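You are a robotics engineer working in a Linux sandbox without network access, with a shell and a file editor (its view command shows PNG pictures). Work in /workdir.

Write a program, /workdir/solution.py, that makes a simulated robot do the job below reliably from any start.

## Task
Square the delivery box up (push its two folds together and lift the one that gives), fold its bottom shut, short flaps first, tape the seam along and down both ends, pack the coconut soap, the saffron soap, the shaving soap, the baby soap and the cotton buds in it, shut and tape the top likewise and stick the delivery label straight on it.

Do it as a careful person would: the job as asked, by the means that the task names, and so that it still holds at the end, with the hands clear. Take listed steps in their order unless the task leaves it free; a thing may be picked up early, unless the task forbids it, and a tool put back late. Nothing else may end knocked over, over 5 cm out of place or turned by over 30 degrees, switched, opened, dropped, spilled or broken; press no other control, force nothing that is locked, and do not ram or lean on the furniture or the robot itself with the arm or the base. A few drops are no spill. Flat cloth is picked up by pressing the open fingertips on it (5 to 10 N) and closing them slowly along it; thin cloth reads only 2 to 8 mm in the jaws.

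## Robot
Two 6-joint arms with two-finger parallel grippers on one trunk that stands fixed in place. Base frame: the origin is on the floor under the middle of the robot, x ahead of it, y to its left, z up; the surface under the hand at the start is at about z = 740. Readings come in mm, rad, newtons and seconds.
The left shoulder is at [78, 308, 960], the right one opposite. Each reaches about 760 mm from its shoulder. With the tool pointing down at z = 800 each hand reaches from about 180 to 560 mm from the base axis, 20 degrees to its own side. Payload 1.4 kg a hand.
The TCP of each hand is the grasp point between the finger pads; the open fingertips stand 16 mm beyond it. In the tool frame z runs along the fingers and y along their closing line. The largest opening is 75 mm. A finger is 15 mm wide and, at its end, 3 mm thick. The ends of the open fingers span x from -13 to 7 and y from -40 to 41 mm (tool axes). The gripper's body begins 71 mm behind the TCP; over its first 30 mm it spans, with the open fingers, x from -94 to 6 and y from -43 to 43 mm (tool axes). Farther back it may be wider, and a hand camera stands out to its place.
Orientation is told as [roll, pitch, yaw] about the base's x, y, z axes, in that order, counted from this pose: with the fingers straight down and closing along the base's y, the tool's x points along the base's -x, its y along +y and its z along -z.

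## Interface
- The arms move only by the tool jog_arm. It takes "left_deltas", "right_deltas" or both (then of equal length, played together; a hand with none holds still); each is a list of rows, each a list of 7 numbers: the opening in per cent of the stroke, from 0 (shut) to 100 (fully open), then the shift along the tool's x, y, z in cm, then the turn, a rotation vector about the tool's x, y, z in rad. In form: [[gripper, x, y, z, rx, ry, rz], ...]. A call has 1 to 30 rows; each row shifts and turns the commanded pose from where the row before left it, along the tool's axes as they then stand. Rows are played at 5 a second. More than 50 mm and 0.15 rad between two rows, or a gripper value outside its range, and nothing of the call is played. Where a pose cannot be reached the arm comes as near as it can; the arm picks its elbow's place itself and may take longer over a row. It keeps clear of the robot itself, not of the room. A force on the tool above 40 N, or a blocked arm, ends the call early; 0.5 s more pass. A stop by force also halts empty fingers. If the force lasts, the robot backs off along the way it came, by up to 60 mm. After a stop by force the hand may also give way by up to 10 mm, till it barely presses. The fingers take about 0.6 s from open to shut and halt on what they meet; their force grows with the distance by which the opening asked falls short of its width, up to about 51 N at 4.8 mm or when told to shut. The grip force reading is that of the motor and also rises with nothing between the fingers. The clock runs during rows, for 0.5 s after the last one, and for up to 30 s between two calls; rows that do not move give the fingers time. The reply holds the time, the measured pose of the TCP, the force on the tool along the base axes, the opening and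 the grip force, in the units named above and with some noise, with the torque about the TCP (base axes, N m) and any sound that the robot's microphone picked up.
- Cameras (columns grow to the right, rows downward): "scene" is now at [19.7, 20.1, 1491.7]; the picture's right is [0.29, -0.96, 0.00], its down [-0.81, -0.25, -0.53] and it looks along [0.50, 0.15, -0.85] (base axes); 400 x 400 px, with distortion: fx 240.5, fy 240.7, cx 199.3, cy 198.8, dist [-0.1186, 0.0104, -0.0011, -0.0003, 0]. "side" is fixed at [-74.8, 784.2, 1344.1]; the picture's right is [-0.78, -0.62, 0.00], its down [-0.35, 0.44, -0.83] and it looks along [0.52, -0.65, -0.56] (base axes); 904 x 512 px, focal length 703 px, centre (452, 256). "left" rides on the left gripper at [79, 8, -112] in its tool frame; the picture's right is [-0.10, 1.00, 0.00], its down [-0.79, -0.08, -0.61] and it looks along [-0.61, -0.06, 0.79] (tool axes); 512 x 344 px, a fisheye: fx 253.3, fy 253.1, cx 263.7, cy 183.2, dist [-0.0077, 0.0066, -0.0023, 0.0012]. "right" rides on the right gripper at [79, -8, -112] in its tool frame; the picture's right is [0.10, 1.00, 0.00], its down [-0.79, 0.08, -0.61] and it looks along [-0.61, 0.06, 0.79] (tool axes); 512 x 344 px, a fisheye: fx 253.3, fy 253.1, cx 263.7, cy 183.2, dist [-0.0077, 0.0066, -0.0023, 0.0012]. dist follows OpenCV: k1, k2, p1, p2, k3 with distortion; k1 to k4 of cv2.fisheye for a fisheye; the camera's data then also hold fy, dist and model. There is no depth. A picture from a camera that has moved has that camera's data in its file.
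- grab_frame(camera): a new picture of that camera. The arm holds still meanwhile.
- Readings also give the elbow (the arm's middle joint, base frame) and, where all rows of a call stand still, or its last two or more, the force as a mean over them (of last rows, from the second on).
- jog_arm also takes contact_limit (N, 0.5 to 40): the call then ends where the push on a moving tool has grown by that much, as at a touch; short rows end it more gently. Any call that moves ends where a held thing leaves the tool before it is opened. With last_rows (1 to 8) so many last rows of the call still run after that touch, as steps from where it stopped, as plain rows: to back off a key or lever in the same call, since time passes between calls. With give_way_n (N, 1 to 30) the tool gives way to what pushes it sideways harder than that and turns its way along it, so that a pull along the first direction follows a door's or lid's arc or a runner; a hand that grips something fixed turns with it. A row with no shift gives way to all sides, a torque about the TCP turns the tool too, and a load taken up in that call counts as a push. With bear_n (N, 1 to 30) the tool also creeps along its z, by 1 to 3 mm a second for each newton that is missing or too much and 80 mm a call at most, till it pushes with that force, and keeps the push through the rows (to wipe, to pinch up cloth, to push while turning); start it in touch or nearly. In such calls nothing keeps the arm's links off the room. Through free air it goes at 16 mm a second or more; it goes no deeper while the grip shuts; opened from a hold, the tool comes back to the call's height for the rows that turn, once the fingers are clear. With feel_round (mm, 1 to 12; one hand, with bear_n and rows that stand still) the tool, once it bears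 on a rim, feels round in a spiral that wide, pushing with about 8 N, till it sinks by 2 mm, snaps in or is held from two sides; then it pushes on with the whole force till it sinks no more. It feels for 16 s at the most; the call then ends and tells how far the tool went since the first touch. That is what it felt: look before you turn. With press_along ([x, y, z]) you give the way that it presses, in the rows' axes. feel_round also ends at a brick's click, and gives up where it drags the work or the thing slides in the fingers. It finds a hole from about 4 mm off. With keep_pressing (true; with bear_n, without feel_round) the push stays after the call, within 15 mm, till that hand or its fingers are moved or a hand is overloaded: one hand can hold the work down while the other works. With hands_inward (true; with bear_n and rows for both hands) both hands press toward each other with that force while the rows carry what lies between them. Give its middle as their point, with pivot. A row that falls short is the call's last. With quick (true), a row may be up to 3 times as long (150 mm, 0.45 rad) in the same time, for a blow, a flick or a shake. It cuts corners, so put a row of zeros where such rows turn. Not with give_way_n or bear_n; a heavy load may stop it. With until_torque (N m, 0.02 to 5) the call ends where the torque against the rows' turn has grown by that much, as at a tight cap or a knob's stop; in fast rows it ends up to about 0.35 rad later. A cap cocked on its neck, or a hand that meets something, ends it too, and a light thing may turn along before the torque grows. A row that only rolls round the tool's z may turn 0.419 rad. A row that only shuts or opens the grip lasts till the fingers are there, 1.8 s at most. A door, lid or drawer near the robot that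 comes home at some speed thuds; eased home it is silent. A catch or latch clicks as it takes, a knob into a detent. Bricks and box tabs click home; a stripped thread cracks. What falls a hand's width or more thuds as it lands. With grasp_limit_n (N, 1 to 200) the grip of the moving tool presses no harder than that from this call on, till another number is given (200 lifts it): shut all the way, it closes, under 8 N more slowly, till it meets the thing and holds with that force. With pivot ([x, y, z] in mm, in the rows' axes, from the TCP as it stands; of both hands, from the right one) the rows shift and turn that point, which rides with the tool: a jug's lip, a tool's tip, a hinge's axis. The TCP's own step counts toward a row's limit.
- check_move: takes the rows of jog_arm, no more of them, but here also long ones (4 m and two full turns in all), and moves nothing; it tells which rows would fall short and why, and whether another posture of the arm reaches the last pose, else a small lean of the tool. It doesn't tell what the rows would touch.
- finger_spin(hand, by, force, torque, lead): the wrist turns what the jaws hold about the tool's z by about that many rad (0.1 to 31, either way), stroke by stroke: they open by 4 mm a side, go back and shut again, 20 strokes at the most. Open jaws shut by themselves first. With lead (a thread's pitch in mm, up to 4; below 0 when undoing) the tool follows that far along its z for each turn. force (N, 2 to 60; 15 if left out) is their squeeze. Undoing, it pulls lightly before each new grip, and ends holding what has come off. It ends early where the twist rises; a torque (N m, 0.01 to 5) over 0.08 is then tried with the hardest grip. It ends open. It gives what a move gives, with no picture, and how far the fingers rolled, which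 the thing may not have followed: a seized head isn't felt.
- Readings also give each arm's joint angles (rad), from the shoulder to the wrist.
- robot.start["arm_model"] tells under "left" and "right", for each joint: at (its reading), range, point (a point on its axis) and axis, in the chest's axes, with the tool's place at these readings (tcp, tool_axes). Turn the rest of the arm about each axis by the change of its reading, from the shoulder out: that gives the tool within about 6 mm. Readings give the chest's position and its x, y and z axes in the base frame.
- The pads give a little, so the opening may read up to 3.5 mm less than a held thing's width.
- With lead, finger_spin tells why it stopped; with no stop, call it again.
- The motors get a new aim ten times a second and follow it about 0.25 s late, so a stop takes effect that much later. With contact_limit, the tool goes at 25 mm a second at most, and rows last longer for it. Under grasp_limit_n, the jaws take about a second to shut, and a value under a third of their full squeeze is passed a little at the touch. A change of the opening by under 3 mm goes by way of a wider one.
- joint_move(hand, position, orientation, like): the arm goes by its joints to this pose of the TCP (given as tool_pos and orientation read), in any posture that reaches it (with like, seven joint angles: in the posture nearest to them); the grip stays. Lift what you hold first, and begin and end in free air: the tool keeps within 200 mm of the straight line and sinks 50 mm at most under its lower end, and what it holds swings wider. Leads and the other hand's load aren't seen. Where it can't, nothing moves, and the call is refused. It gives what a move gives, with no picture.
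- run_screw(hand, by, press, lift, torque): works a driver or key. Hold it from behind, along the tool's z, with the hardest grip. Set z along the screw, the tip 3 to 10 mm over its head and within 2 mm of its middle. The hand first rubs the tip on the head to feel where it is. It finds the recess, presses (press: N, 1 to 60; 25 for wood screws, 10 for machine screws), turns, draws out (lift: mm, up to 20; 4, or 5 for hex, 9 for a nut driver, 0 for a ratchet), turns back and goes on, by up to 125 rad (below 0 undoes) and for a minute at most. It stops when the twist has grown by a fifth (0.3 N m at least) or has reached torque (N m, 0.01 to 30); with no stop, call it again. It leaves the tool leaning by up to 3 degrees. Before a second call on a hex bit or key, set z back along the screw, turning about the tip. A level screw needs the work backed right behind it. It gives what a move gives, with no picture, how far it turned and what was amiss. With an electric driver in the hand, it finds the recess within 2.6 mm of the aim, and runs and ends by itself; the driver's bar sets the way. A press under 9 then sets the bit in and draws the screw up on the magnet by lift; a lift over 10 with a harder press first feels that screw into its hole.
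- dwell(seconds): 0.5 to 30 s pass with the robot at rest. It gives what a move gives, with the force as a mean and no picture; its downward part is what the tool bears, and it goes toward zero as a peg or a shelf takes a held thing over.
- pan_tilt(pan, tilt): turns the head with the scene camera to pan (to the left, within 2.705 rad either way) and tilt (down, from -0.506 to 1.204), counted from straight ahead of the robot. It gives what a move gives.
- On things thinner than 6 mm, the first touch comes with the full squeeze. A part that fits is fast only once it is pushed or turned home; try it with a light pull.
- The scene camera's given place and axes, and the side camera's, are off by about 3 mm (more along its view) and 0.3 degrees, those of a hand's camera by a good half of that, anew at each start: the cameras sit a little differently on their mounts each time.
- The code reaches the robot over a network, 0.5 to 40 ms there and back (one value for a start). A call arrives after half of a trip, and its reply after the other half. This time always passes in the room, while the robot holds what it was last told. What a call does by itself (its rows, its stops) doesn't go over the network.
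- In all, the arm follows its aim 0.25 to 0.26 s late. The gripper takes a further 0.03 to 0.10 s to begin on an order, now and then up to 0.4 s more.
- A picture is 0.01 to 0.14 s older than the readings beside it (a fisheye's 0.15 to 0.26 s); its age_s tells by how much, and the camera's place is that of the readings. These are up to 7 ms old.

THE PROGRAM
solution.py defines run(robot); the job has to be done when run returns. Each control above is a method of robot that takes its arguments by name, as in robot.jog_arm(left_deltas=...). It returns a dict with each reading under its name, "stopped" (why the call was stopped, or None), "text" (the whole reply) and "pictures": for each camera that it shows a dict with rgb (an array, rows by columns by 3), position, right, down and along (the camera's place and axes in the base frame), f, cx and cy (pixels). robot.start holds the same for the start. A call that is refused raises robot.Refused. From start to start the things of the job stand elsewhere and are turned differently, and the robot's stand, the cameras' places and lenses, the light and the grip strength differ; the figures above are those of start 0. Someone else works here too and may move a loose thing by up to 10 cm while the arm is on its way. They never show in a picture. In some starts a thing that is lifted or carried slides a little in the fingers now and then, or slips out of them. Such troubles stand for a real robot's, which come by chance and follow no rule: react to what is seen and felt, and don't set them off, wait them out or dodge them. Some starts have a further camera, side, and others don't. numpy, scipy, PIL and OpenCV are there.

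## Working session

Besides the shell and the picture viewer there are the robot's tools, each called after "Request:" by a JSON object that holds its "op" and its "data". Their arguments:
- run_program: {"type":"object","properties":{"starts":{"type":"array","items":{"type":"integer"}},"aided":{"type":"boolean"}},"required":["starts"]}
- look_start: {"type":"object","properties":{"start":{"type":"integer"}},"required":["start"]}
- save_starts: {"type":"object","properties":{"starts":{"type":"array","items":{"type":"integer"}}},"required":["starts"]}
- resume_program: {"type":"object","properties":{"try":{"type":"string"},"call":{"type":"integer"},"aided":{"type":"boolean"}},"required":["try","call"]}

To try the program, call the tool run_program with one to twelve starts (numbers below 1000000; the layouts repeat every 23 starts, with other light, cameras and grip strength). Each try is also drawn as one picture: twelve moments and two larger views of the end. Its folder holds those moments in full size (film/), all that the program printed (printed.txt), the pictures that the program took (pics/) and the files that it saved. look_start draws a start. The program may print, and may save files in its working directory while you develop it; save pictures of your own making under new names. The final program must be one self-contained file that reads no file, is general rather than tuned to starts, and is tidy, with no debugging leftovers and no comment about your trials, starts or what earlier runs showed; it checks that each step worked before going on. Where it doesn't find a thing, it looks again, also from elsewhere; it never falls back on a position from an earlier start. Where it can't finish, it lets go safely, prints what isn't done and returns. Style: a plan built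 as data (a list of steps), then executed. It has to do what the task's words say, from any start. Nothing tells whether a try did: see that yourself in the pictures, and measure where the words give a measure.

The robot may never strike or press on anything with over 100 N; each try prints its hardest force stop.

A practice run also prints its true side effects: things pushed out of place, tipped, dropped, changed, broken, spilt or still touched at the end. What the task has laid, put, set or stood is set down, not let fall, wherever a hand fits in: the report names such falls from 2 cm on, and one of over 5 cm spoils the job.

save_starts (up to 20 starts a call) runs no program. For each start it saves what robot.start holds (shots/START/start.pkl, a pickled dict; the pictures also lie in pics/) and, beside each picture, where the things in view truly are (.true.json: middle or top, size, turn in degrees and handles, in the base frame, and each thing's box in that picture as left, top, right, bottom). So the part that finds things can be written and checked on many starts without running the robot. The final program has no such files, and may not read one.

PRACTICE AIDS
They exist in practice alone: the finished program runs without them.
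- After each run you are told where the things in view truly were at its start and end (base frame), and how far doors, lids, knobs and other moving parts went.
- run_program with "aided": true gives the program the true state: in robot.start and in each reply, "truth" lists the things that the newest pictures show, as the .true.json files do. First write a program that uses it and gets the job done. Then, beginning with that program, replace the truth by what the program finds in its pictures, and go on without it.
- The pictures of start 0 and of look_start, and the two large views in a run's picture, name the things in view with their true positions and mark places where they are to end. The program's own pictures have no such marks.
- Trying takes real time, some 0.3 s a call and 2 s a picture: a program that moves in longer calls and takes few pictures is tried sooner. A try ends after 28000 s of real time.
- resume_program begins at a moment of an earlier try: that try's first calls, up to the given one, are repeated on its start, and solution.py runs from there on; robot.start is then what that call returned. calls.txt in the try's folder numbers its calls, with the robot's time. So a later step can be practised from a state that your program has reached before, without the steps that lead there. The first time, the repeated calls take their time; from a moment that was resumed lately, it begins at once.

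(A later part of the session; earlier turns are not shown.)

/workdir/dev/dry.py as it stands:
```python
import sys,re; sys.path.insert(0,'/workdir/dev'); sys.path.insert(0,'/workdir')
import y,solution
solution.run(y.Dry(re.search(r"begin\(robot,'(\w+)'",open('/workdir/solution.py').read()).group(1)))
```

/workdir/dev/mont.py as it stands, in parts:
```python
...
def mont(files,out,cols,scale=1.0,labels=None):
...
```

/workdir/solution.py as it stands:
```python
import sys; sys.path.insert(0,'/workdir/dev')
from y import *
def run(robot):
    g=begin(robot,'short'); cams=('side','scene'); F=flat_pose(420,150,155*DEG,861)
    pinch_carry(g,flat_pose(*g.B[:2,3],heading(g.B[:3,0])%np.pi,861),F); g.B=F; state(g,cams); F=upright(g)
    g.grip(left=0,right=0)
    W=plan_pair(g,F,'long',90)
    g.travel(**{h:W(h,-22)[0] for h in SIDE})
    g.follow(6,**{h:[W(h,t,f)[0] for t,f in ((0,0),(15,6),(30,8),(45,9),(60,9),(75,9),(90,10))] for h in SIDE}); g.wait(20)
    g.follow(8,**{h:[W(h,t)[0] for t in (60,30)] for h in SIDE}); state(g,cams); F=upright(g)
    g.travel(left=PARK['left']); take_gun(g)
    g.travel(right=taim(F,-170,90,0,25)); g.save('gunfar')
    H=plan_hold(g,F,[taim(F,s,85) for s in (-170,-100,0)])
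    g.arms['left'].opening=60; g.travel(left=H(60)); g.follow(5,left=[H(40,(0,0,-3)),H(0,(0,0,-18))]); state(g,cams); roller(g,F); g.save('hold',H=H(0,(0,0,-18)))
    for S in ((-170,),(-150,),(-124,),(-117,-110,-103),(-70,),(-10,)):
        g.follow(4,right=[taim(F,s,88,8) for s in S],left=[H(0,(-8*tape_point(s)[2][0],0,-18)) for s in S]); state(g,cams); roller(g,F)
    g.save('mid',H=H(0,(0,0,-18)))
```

```bash
cd /workdir; sed -i 's/flat_pose(420,150,155\*DEG/flat_pose(415,165,157*DEG/; s/    g.travel(left=PARK\[.left.\]); take_gun(g)/    g.things["box"]=list(carton(F,np.pi\/2,{("front",1):.9,("back",1):.9,("left",1):1.5,("right",1):1.5}).values()); g.travel(left=PARK["left"]); g.save("long"); take_gun(g)/' solution.py; time python3 dev/dry.py 2>&1 | tail -20
```

```text
pinch 69 left 3 [-14.78 -52.36]
long 22 [  30.   21.   32.   26.  -85.   47.   15.   29.   15. -108.]
gun gap 0.0
hold 46 [-80. -22.  45.]
    roller [159.5  20.9  51.3] [-0.4  0.  -3.8] left [-165.1   -6.1   -7.2] [ 0. -0. -0.]
    roller [15.1 -2.9 26.8] [-0.8  0.1 -4. ] left [-113.2    6.2   13.7] [ 0. -0. -0.]
    roller [15.  -3.1 47.9] [-0.8  0.1 -4. ] left [-113.2    6.2   13.7] [ 0. -0. -0.]
    roller [14.7 -3.4 75.3] [-0.8  0.2 -4. ] left [-113.2    6.2   13.7] [ 0. -0. -0.]
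    roller [ 97.8 -20.   25.4] [-0.7 -0.1 -3.9] left [-165.1   -6.1   -7.2] [ 0. -0. -0.]
    roller [ 65.3 -21.9  24.7] [-0.7 -0.1 -3.9] left [-165.1   -6.1   -7.2] [ 0. -0. -0.]
    roller [  6.9 -25.3  23.1] [-0.6 -0.  -3.9] left [-165.1   -6.1   -7.2] [ 0. -0. -0.]
real	0m3.589s
user	0m3.471s
sys	0m0.107s
```

Request:
{"op": "resume_program", "data": {"try": "031_start4", "call": 107, "aided": true}}

```text
start 4: the program ran to its end; ended at 272 s after 44 calls; force stops 0; side effects: order carton back bottom is still touched; order carton front bottom is still touched; order gun is still touched; picture: runs/034_start4/film.png
truly, at the start (base frame, mm): delivery box middle [410.0, 200.0, 742.0], turned -90.0 degrees; coconut soap middle [316.0, 441.0, 766.0], turned 145.0 degrees; delivery box inside top [365.0, 200.0, 813.0], turned -90.0 degrees; saffron soap middle [543.0, 493.0, 766.0], turned 148.0 degrees; shaving soap middle [514.0, 339.0, 760.0], turned 90.0 degrees; baby soap middle [582.0, 207.0, 764.0], turned 98.0 degrees; cotton buds middle [578.0, 395.0, 762.0], turned -89.0 degrees; delivery label middle [313.0, -135.0, 815.0], turned -90.0 degrees; delivery box back bottom flap middle [324.0, 60.0, 751.0], turned to 0.0 degrees (shut 90.0, open 0.0); label feeder middle [351.0, -135.0, 777.0], turned -90.0 degrees; delivery box back wall middle [410.0, 60.0, 751.0], turned to 178.0 degrees (shut 90.0, open 0.0); delivery box front bottom flap middle [324.0, 200.0, 742.0], turned to 0.0 degrees (shut 90.0, open 0.0); delivery box left bottom flap middle [328.0, 230.0, 748.0], turned to 0.0 degrees (shut 90.0, open 0.0); delivery box back top flap middle [496.0, 60.0, 751.0], turned to 0.0 degrees (shut 90.0, open 0.0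); delivery box left wall middle [410.0, 230.0, 748.0], turned to 2.0 degrees (shut 90.0, open 0.0); display hook middle [352.0, 542.0, 751.0], turned -87.0 degrees
truly, at the end (base frame, mm): delivery box middle [385.0, 106.0, 861.0], turned -26.0 degrees; coconut soap middle [316.0, 441.0, 766.0], turned 145.0 degrees; delivery box inside top [417.0, 170.0, 906.0], turned -26.0 degrees; saffron soap middle [543.0, 493.0, 766.0], turned 148.0 degrees; shaving soap middle [514.0, 339.0, 760.0], turned 90.0 degrees; baby soap middle [582.0, 207.0, 764.0], turned 98.0 degrees; cotton buds middle [578.0, 395.0, 762.0], turned -89.0 degrees; delivery label middle [313.0, -135.0, 815.0], turned -90.0 degrees; delivery box left bottom flap middle [359.0, 196.0, 908.0], turned to 90.2 degrees (shut 90.0, open 0.0); delivery box left wall middle [328.0, 213.0, 861.0], turned to 87.2 degrees (shut 90.0, open 0.0); red tape gun middle [526.0, 78.0, 1002.0], turned -77.0 degrees; delivery box front bottom flap middle [398.0, 131.0, 933.0], turned to 53.1 degrees (shut 90.0, open 0.0); delivery box back bottom flap middle [438.0, 200.0, 911.0], turned to 90.4 degrees (shut 90.0, open 0.0); delivery box right bottom flap middle [480.0, 141.0, 908.0], turned to 90.0 degrees (shut 90.0, open 0.0); delivery box back wall middle [454.0, 232.0, 861.0], turned to 92.8 degrees (shut 90.0, open 0.0); delivery box left top flap middle [328.0, 213.0, 779.0], turned to 0.0 degrees (shut 90.0, open 0.0)
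truly, parts that move: delivery box back bottom flap turns from 90 (shut) to 0 (open) degrees: 0 at the start, 0 to 90.4 on the way, 90.4 at the end; delivery box back wall turns from 90 (shut) to 0 (open) degrees: 178 at the start, 91.1 to 178 on the way, 92.8 at the end; delivery box front bottom flap turns from 90 (shut) to 0 (open) degrees: 0 at the start, -1.4 to 90.3 on the way, 53.1 at the end; delivery box left bottom flap turns from 90 (shut) to 0 (open) degrees: 0 at the start, 0 to 90.2 on the way, 90.2 at the end; delivery box back top flap turns from 90 (shut) to 0 (open) degrees: 0 at the start, -0.2 to 0 on the way, -0.2 at the end; delivery box left wall turns from 90 (shut) to 0 (open) degrees: 2 at the start, 2 to 88.9 on the way, 87.2 at the end; delivery box right bottom flap turns from 90 (shut) to 0 (open) degrees: 85.5 at the start, 85.5 to 90 on the way, 90 at the end; delivery box right wall turns from 90 (shut) to 0 (open) degrees: 88.7 at the start, 88.5 to 88.9 on the way, 88.7 at the end
pinch 69 left 3 [-14.78 -52.36]
116 box [418. 165. 861.] x [ 0.92 -0.39  0.  ] z [-0. -0.  1.] c 88.5 bb=0
long 22 [  30.   21.   32.   26.  -85.   47.   15.   29.   15. -108.]
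123 box [417. 163. 861.] x [ 0.92 -0.38  0.  ] z [0. 0. 1.] c 88.7 bb=53 fb=53 lb=88 rb=88 bt=-0 ft=2
CK long 034_start4 124
gun gap 21.8
CK gunfar 034_start4 129
hold 47 [-80. -23.  46.]
133 box [418. 166. 861.] x [ 0.92 -0.38 -0.  ] z [0. 0. 1.] c 88.7 bb=90 fb=53 lb=90 rb=90 lt=0
    roller [135.8  -4.9  -3.4] [-0.  -0.3  0.9] left [-96.8   5.2  53. ] [  6.1  -5.8 -25.9]
CK hold 034_start4 133
136 box [424. 170. 861.] x [ 0.92 -0.38 -0.  ] z [-0. -0.  1.] c 87.2 bb=90 fb=53 lb=90 rb=90 lt=0
    roller [114.   -8.9  -4.2] [-6.5  3.7 -0.1] left [-88.8   9.9  53.8] [ 10.5  -6.7 -22. ]
139 box [424. 170. 861.] x [ 0.92 -0.38 -0.  ] z [ 0. -0.  1.] c 87.2 bb=90 fb=53 lb=90 rb=90 lt=0
    roller [114.3 -11.6   7.3] [-7.1  2.8  1.3] left [-88.8   9.3  53.8] [ 10.4  -6.6 -22. ]
142 box [424. 170. 861.] x [ 0.92 -0.38 -0.  ] z [ 0. -0.  1.] c 87.2 bb=90 fb=53 lb=90 rb=90 lt=0
    roller [113.9 -11.1  31.2] [-7.3  2.5  1.9] left [-88.7   9.4  53.8] [ 10.4  -6.6 -21.9]
145 box [424. 170. 861.] x [ 0.92 -0.38 -0.  ] z [0. 0. 1.] c 87.2 bb=90 fb=53 lb=90 rb=90 lt=0
    roller [113.2 -39.8  -6.8] [-2.2  0.5  0.1] left [-89.7   9.7  53.4] [  3.5  -4.4 -22.3]
148 box [424. 170. 861.] x [ 0.92 -0.38 -0.  ] z [0. 0. 1.] c 87.2 bb=90 fb=53 lb=90 rb=90 lt=0
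    roller [113.  -46.7  -8.9] [-3.9  1.6  0.6] left [-89.7  10.3  53.4] [  3.6  -4.5 -22.4]
151 box [419. 169. 861.] x [ 0.9  -0.44 -0.  ] z [0. 0. 1.] c 87.2 bb=90 fb=53 lb=90 rb=90 lt=0
    roller [104.7 -57.9  -7.3] [-7.6  3.6  1.6] left [-91.2  12.3  52.9] [  4.1  -5.1 -23.1]
CK mid 034_start4 151
```

```bash
cd /workdir; python3 - <<'E'
import sys; sys.path.insert(0,'dev')
from y import *
S=sorted(glob.glob('runs/034*/pics/*_side.png'));C=sorted(glob.glob('runs/034*/pics/*_scene.png'))
ims=[cv2.imread(S[i])[0:380,250:680] for i in (-7,-4,-1)]+[cv2.resize(cv2.imread(C[i])[90:280,110:325],None,fx=2,fy=2,interpolation=cv2.INTER_CUBIC) for i in (-7,-4,-1)]
mont(ims,'view/a.jpg',3,1)
E
```

```text
(no output)
```

View /workdir/view/a.jpg

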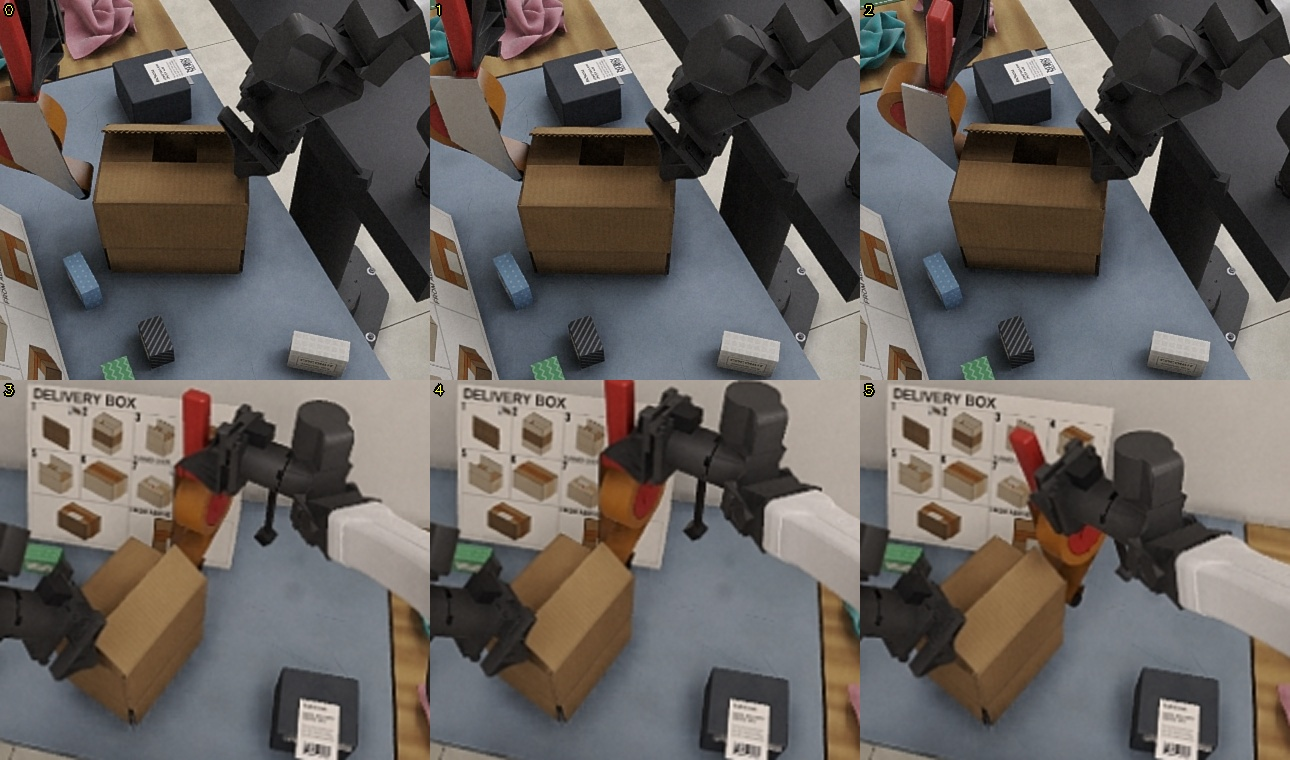

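```bash
cd /workdir; ls; ls src dev runs | head -150; wc -l src/*.py dev/*.py
```

```text
dev
pics
runs
shots
solution.py
src
start0
view
dev:
__pycache__
cal1.pkl
cal1.py
cal2.py
cal3.py
cal4.py
cal5.py
ck_dia.pkl
ck_gun.pkl
ck_gun2.pkl
ck_gun3.pkl
ck_gun4.pkl
ck_gunfar.pkl
ck_held.pkl
ck_hold.pkl
ck_long.pkl
ck_mid.pkl
ck_short.pkl
ck_short0.pkl
ck_sq.pkl
ck_sq120.pkl
ck_sq150.pkl
ck_sq90.pkl
ck_sqL120.pkl
ck_tube.pkl
ck_up.pkl
ck_yaw.pkl
dry.py
exp_held.py
feas1.py
layouts.pkl
mont.py
pr.sh
selfcol.pkl
sh.py
truth.py
x.py
y.py

runs:
003_start0
004_start4
004_start8
005_start4
006_start4
007_start4
008_start4
009_start4
010_start4
011_start4
012_start4
013_start4
014_start4
015_start4
016_start4
017_start4
018_start4
019_start4
020_start4
021_start4
022_start4
023_start4
024_start4
025_start4
026_start4
027_start4
028_start4
029_start4
030_start4
031_start4
032_start4
033_start4
034_start4

src:
__pycache__
a_geom.py
b_model.py
c_body.py
d_rig.py
  243 src/a_geom.py
  101 src/b_model.py
   63 src/c_body.py
  309 src/d_rig.py
   49 dev/cal1.py
   27 dev/cal2.py
   33 dev/cal3.py
   35 dev/cal4.py
   32 dev/cal5.py
    3 dev/dry.py
   40 dev/exp_held.py
   34 dev/feas1.py
   15 dev/mont.py
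    7 dev/sh.py
   12 dev/truth.py
  184 dev/x.py
  293 dev/y.py
 1480 total
```

```bash
cd /workdir; cat src/a_geom.py src/b_model.py src/c_body.py
```

```text
import math

import cv2
import numpy as np
from scipy import ndimage
from scipy.optimize import least_squares
from scipy.spatial.distance import cdist
from scipy.spatial.transform import Rotation

# ----------------------------------------------------------------------------------------------
# Geometry (mm and rad; poses are 4 x 4 matrices in the base frame)
# ----------------------------------------------------------------------------------------------

X, Y, Z = np.eye(3)
DEG = math.pi / 180
TABLE = 740.0


def vec(*values):
    return np.array(values, float)


def unit(v):
    v = np.asarray(v, float)
    return v / np.linalg.norm(v)


def rot(axis, angle):
    return cv2.Rodrigues(np.asarray(axis, float) * angle)[0]


def rotvec(R):
    return Rotation.from_matrix(R[:3, :3]).as_rotvec()


def pose(p=(0, 0, 0), R=None):
    T = np.eye(4)
    T[:3, 3] = p
    if R is not None:
        T[:3, :3] = R
    return T


def inv(T):
    return pose(-T[:3, :3].T @ T[:3, 3], T[:3, :3].T)


def apply(T, points):
    return np.asarray(points, float) @ T[:3, :3].T + T[:3, 3]


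def shifted(T, by):
    return pose(T[:3, 3] + by, T[:3, :3])


def turn_about(point, axis, angle):
    R = rot(axis, angle)
    return pose(point - R @ point, R)


def blend(A, B, s):
    turn = rotvec(A[:3, :3].T @ B[:3, :3])
    return pose(A[:3, 3] + s * (B[:3, 3] - A[:3, 3]), A[:3, :3] @ rot(turn, s))


def apart(A, B):
    """Distance and angle between two poses."""
    return np.linalg.norm(A[:3, 3] - B[:3, 3]), np.linalg.norm(rotvec(A[:3, :3].T @ B[:3, :3]))


def wrap(angle, period=2 * math.pi):
    return (angle + period / 2) % period - period / 2


def heading(v):
    return math.atan2(v[1], v[0])


def level(angle):
    return vec(math.cos(angle), math.sin(angle), 0)


def flat_pose(x, y, yaw, z=TABLE):
    return pose((x, y, z), rot(Z, yaw))


def tool_axes(fingers, closing):
    """Tool orientation from the fingers' direction and, roughly, their closing line."""
    z = unit(fingers)
    x = unit(np.cross(closing, z))
    return np.column_stack([x, np.cross(z, x), z])


def aimed(yaw, lean, roll=0.0):
    """Tool that leans from straight down toward the heading yaw and is rolled about its fingers."""
    return rot(Z, yaw) @ rot(Y, -lean) @ np.diag([-1.0, 1.0, -1.0]) @ rot(Z, roll)


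# ----------------------------------------------------------------------------------------------
# Arm kinematics
# ----------------------------------------------------------------------------------------------

SIDE = {"left": 1, "right": -1}
JOINT_AXES = (Z, Y, Y, Y, Z, X)
JOINT_ZERO = vec(0, 0, math.pi / 2, 0, 0, 0)
LINKS = (vec(20, 0, 0), vec(0, 0, 264), vec(245, 0, 60), vec(74, 0, 0), vec(0, 0, 0), vec(166.3, 0, -44))
TOOL_IN_WRIST = np.column_stack([-Z, Y, X])
JOINT_LOW = vec(-2.58, -1.535, 0.035, -1.535, -1.535, -2.059)
JOINT_HIGH = vec(2.58, 2.059, 3.054, 1.535, 1.535, 2.059)


def arm_base(hand):
    return vec(60, 300 * SIDE[hand], 960)


def joints_from_reading(hand, a):
    s = SIDE[hand]
    return vec(-s * a[0], a[1], a[3], a[4], s * (a[5] - math.pi / 2), -s * a[6])


def joints_as_reading(hand, q):
    s = SIDE[hand]
    return [float(a) for a in (-s * q[0], q[1], 0, q[2], q[3], s * q[4] + math.pi / 2, -s * q[5])]


def chain(hand, q):
    """Tool pose, and each joint's point, axis and link orientation."""
    p, R, points, axes, frames = arm_base(hand), np.eye(3), [], [], []
    for axis, angle, link in zip(JOINT_AXES, q - JOINT_ZERO, LINKS):
        points.append(p)
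        axes.append(R @ axis)
        R = R @ rot(axis, angle)
        frames.append(R)
        p = p + R @ link
    return pose(p, R @ TOOL_IN_WRIST), np.array(points), np.array(axes), frames


def forward(hand, q):
    return chain(hand, q)[0]


def jacobian(hand, q):
    T, points, axes, _ = chain(hand, q)
    return np.vstack([np.cross(axes, T[:3, 3] - points).T, axes.T])


def inverse(hand, T):
    """Joint angles for a tool pose, and their least margin to a limit (below 0: out of reach)."""
    R = T[:3, :3] @ TOOL_IN_WRIST.T
    wrist = T[:3, 3] - R @ LINKS[5] - arm_base(hand)
    q1 = heading(wrist)
    M = rot(Z, -q1) @ R
    pitch = math.atan2(-M[2, 0], M[0, 0])
    q5 = math.asin(max(-1.0, min(1.0, M[1, 0])))
    q6 = math.atan2(-M[1, 2], M[1, 1])
    out = math.hypot(wrist[0], wrist[1]) - LINKS[0][0] - LINKS[3][0] * math.cos(pitch)
    up = wrist[2] + LINKS[3][0] * math.sin(pitch)
    upper, fore, span = LINKS[1][2], math.hypot(LINKS[2][0], LINKS[2][2]), math.hypot(out, up)
    bend = math.acos(max(-1.0, min(1.0, (span ** 2 - upper ** 2 - fore ** 2) / (2 * upper * fore))))
    q2 = math.atan2(out, up) - math.atan2(fore * math.sin(bend), upper + fore * math.cos(bend))
    q3 = bend + math.atan2(LINKS[2][2], LINKS[2][0])
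    q = vec(q1, q2, q3, wrap(pitch - q2 - q3 + math.pi / 2), q5, q6)
    margin = min((q - JOINT_LOW).min(), (JOINT_HIGH - q).min(), (upper + fore - 3 - span) / 100)
    return q, margin


# ----------------------------------------------------------------------------------------------
# Cameras
# ----------------------------------------------------------------------------------------------

class View:
    """A picture with its lens and its camera's pose."""

    def __init__(self, data):
        self.rgb = np.asarray(data["rgb"])
        self.height, self.width = self.rgb.shape[:2]
        axes = np.column_stack([data["right"], data["down"], data["along"]])
        self.pose = pose(data["position"], Rotation.from_matrix(axes).as_matrix())
        self.focal = vec(data["f"], data.get("fy", data["f"]))
        self.centre = vec(data["cx"], data["cy"])
        self.model = data.get("model", "pinhole")
        self.dist = np.asarray(data.get("dist", np.zeros(5)), float)
        self.hidden = None

    def _distort(self, x, y):
        k1, k2, p1, p2, k3 = self.dist
        r2 = x * x + y * y
        gain = 1 + r2 * (k1 + r2 * (k2 + r2 * k3))
        return (x * gain + 2 * p1 * x * y + p2 * (r2 + 2 * x * x),
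                y * gain + p1 * (r2 + 2 * y * y) + 2 * p2 * x * y)

    def _fisheye_gain(self, angle):
        a2 = angle * angle
        return 1 + a2 * (self.dist[0] + a2 * (self.dist[1] + a2 * (self.dist[2] + a2 * self.dist[3])))

    def pixels(self, local):
        """Pixels of points given in the camera's own frame."""
        x, y, z = local[..., 0], local[..., 1], local[..., 2]
        if self.model == "fisheye":
            r = np.maximum(np.hypot(x, y), 1e-9)
            angle = np.minimum(np.arctan2(r, z), 1.8)
            scale = angle * self._fisheye_gain(angle) / r
            u, v = x * scale, y * scale
        else:
            z = np.maximum(z, 1e-3)
            u, v = self._distort(np.clip(x / z, -3, 3), np.clip(y / z, -3, 3))
        return np.stack([u, v], -1) * self.focal + self.centre

    def project(self, points):
        return self.pixels(apply(inv(self.pose), points))

    def local_rays(self, pixels):
        n = (np.asarray(pixels, float) - self.centre) / self.focal
        u, v = n[..., 0], n[..., 1]
        if self.model == "fisheye":
            r = np.maximum(np.hypot(u, v), 1e-9)
            angle = r
            for _ in range(5):
                angle = r / self._fisheye_gain(angle)
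            return np.stack([u / r * np.sin(angle), v / r * np.sin(angle), np.cos(angle)], -1)
        x, y = u, v
        for _ in range(15):
            du, dv = self._distort(x, y)
            x, y = x + u - du, y + v - dv
        rays = np.stack([x, y, np.ones_like(x)], -1)
        return rays / np.linalg.norm(rays, axis=-1, keepdims=True)

    def rays(self, pixels):
        return self.local_rays(pixels) @ self.pose[:3, :3].T

    def on_level(self, pixels, z):
        """Where the pixels' rays meet the level plane at height z."""
        rays, eye = self.rays(pixels), self.pose[:3, 3]
        return eye + rays * ((z - eye[2]) / np.minimum(rays[..., 2:], -1e-6))

    def usable(self, pixels, border=3):
        u, v = pixels[..., 0], pixels[..., 1]
        ok = (u >= border) & (v >= border) & (u < self.width - 1 - border) & (v < self.height - 1 - border)
        if self.model == "fisheye":
            ok &= np.hypot(u - self.centre[0], v - self.centre[1]) < 1.03 * self.focal[0]
        if self.hidden is not None:
            ok &= ~self.hidden[np.where(ok, v, 0).astype(int), np.where(ok, u, 0).astype(int)]
        return ok
from a_geom import *

# ----------------------------------------------------------------------------------------------
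# Shapes made of blocks: a block is a pair of its middle's pose and its half sizes
# ----------------------------------------------------------------------------------------------

CARD = 3.6
LENGTH, WIDTH = 200.0, 140.0
HALF_HEIGHT = {"front": 50.6, "right": 47.0, "back": 50.6, "left": 47.0}
FLAP = 71.3
WALLS = ("front", "right", "back", "left")
FLAT = 2.2 * DEG


def block(T, low, high):
    low, high = vec(*low), vec(*high)
    return T @ pose((low + high) / 2), np.abs(high - low) / 2


def wall_frames(corner):
    """Each wall's inner face (x along it, y inward, z toward the top) about the box's middle."""
    along, across = X * LENGTH / 2, level(corner) * WIDTH / 2
    return {"front": pose(-across), "right": pose(along, rot(Z, corner)),
            "back": pose(across, rot(Z, math.pi)), "left": pose(-along, rot(Z, corner + math.pi))}


def carton(T, corner=90 * DEG, flaps=None):
    """Blocks of the box at pose T; flaps maps (wall, +1 top or -1 bottom) to the inward fold."""
    blocks = {}
    for name, frame in wall_frames(corner).items():
        half, high = (LENGTH if name in ("front", "back") else WIDTH) / 2, HALF_HEIGHT[name]
        blocks[name] = block(T @ frame, (-half - 1, -CARD, -high), (half + 1, 0, high))
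        for end in (1, -1):
            fold = (flaps or {}).get((name, end), 0.0)
            hinge = T @ frame @ pose((0, -CARD / 2, end * high), rot(X, -end * fold))
            blocks[name, end] = block(hinge, (2.3 - half, -CARD / 2, 0), (half - 2.3, CARD / 2, end * FLAP))
    return blocks


def ray_depths(blocks, eye, rays):
    """How far along each ray the nearest block is met (infinite where none is)."""
    nearest = np.full(rays.shape[:-1], np.inf)
    for T, half in blocks:
        origin = (eye - T[:3, 3]) @ T[:3, :3]
        slope = 1 / (rays @ T[:3, :3] + 1e-12)
        a, b = (-half - origin) * slope, (half - origin) * slope
        enter, leave = np.minimum(a, b).max(-1), np.maximum(a, b).min(-1)
        nearest = np.where((enter < leave) & (enter > 0) & (enter < nearest), enter, nearest)
    return nearest


def sample(image, pixels):
    """The image's values at fractional pixels, for an array of any shape."""
    flat = pixels.reshape(-1, 2).astype(np.float32)
    count = len(flat)
    flat = np.resize(flat, (count // 1000 + 1, 1000, 2))
    values = cv2.remap(image, flat, None, cv2.INTER_LINEAR, borderMode=cv2.BORDER_REPLICATE)
    return values.reshape((-1,) + image.shape[2:])[:count].reshape(pixels.shape[:-1] + image.shape[2:])


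class Outline:
    """Points on the visible rims of a shape, each tied to its block, with outward normals in the picture."""

    def __init__(self, view, blocks, screens=(), spacing=7.0):
        eye, owner, local, tangent = view.pose[:3, 3], [], [], []
        for index, (T, half) in enumerate(blocks):
            seen = (eye - T[:3, 3]) @ T[:3, :3]
            for a, b, c in ((0, 1, 2), (1, 2, 0), (2, 0, 1)):
                count = int(2 * half[a] / spacing)
                for sb, sc in ((1, 1), (1, -1), (-1, 1), (-1, -1)):
                    if count and (sb * seen[b] > half[b]) != (sc * seen[c] > half[c]):
                        points = np.zeros((count, 3))
                        points[:, a] = (np.arange(count) + 0.5) * 2 / count - 1
                        points[:, b], points[:, c] = sb, sc
                        owner += [index] * count
                        local += list(points)
                        tangent += [T[:3, a]] * count
        self.owner, self.local = np.array(owner, int), np.reshape(local, (-1, 3))
        points = self.points(blocks)
        self.pixels = view.project(points)
        along = view.project(points + np.reshape(tangent, (-1, 3))) - self.pixels
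        scale = np.linalg.norm(along, axis=1)
        self.normals = np.column_stack([along[:, 1], -along[:, 0]]) / np.maximum(scale, 1e-9)[:, None]
        inward = view.project(self.points(blocks, 0.99)) - self.pixels
        self.normals *= np.where((inward * self.normals).sum(1) > 0, -1, 1)[:, None]
        depth = np.linalg.norm(points - eye, axis=1)
        free = ray_depths(list(blocks) + list(screens), eye, (points - eye) / depth[:, None]) > depth - 0.5
        self.behind = ray_depths(blocks, eye, view.rays(self.pixels + 1.0 * self.normals)) - depth
        self.outer = np.isinf(self.behind)
        for out in (2.5, 4.0, 6.0):
            self.outer &= np.isinf(ray_depths(blocks, eye, view.rays(self.pixels + out * self.normals)))
        self.keep(free & view.usable(self.pixels) & (scale * spacing > 1.0))

    def points(self, blocks, shrink=1.0):
        poses, halves = np.array([b[0] for b in blocks])[self.owner], np.array([b[1] for b in blocks])[self.owner]
        return np.einsum("nij,nj->ni", poses[:, :3, :3], self.local * halves * shrink) + poses[:, :3, 3]

    def keep(self, chosen):
        for name in ("owner", "local", "pixels", "normals", "behind", "outer"):
            setattr(self, name, getattr(self, name)[chosen])
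        return self
from b_model import *

# ----------------------------------------------------------------------------------------------
# The arm as a set of balls, for keeping clear of things
# ----------------------------------------------------------------------------------------------


def beads(start, end, count):
    return np.linspace(start, end, count)


ARM_BALLS = {
    1: beads((0, 0, 60, 42), (0, 0, 264, 46), 5),
    2: beads((30, 0, 55, 42), (215, 0, 60, 34), 6),
    3: np.array([(0, 14, 0, 36), (0, -14, 0, 36), (35, 0, 55, 32), (74, 0, 48, 36), (74, 0, 70, 36)]),
}
HAND_BALLS = np.vstack([
    beads((-44, 0, -118, 35), (-44, 0, -175, 36), 3),
    *[beads((x, -36, -86, 16), (x, 36, -86, 16), 4) for x in (-82, -57, -31, -6)],
    beads((0, 0, -130, 10), (60, 0, -124, 10), 4), (83, 0, -121, 25),
])
FINGER_BALLS = np.vstack([
    (-4, 0, 13, 3), (4, 0, 13, 3), (3, 1, 5, 4), (-7, 1, 5, 4), beads((2, 2, -4, 5), (-12, 2, -4, 5), 2),
    beads((1, 3, -15, 6), (-18, 3, -15, 6), 3), beads((0, 5, -28, 7), (-28, 5, -28, 7), 3),
    beads((-2, 8, -42, 9), (-41, 8, -42, 9), 3), beads((-5, 14, -59, 13), (-78, 14, -64, 13), 4),
])


def turns(axis, angles):
    K = np.cross(np.eye(3), axis)
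    return np.eye(3) + np.sin(angles)[:, None, None] * K + (1 - np.cos(angles))[:, None, None] * (K @ K)


def hand_balls(gap, carried=None):
    """Balls of the gripper in the tool frame, the fingers first."""
    finger = FINGER_BALLS + (0, gap / 2, 0, 0)
    return np.vstack([finger, finger * (1, -1, 1, 1), HAND_BALLS] + ([] if carried is None else [carried]))


def arm_balls(hand, postures, tool_balls):
    """Centres (posture, ball, 3) and radii of the tool's and the links' balls."""
    angles = np.atleast_2d(postures) - JOINT_ZERO
    p, R = np.tile(arm_base(hand), (len(angles), 1)), np.eye(3)
    centres = []
    for joint, (axis, link) in enumerate(zip(JOINT_AXES, LINKS)):
        R = R @ turns(axis, angles[:, joint])
        if joint in ARM_BALLS:
            centres.append(p[:, None] + ARM_BALLS[joint][:, :3] @ R.transpose(0, 2, 1))
        p = p + R @ link
    centres.insert(0, p[:, None] + tool_balls[:, :3] @ (R @ TOOL_IN_WRIST).transpose(0, 2, 1))
    return np.concatenate(centres, 1), np.concatenate([tool_balls[:, 3]] + [b[:, 3] for b in ARM_BALLS.values()])


def block_distance(blocks, points):
    """Signed distance from each point to the nearest block."""
    nearest = np.full(points.shape[:-1], np.inf)
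    for T, half in blocks:
        out = np.abs((points - T[:3, 3]) @ T[:3, :3]) - half
        beyond = np.maximum(out, 0)
        distance = np.sqrt(np.einsum("...i,...i", beyond, beyond))
        inside = np.maximum(np.maximum(out[..., 0], out[..., 1]), out[..., 2])
        nearest = np.minimum(nearest, distance + np.minimum(inside, 0))
    return nearest
```

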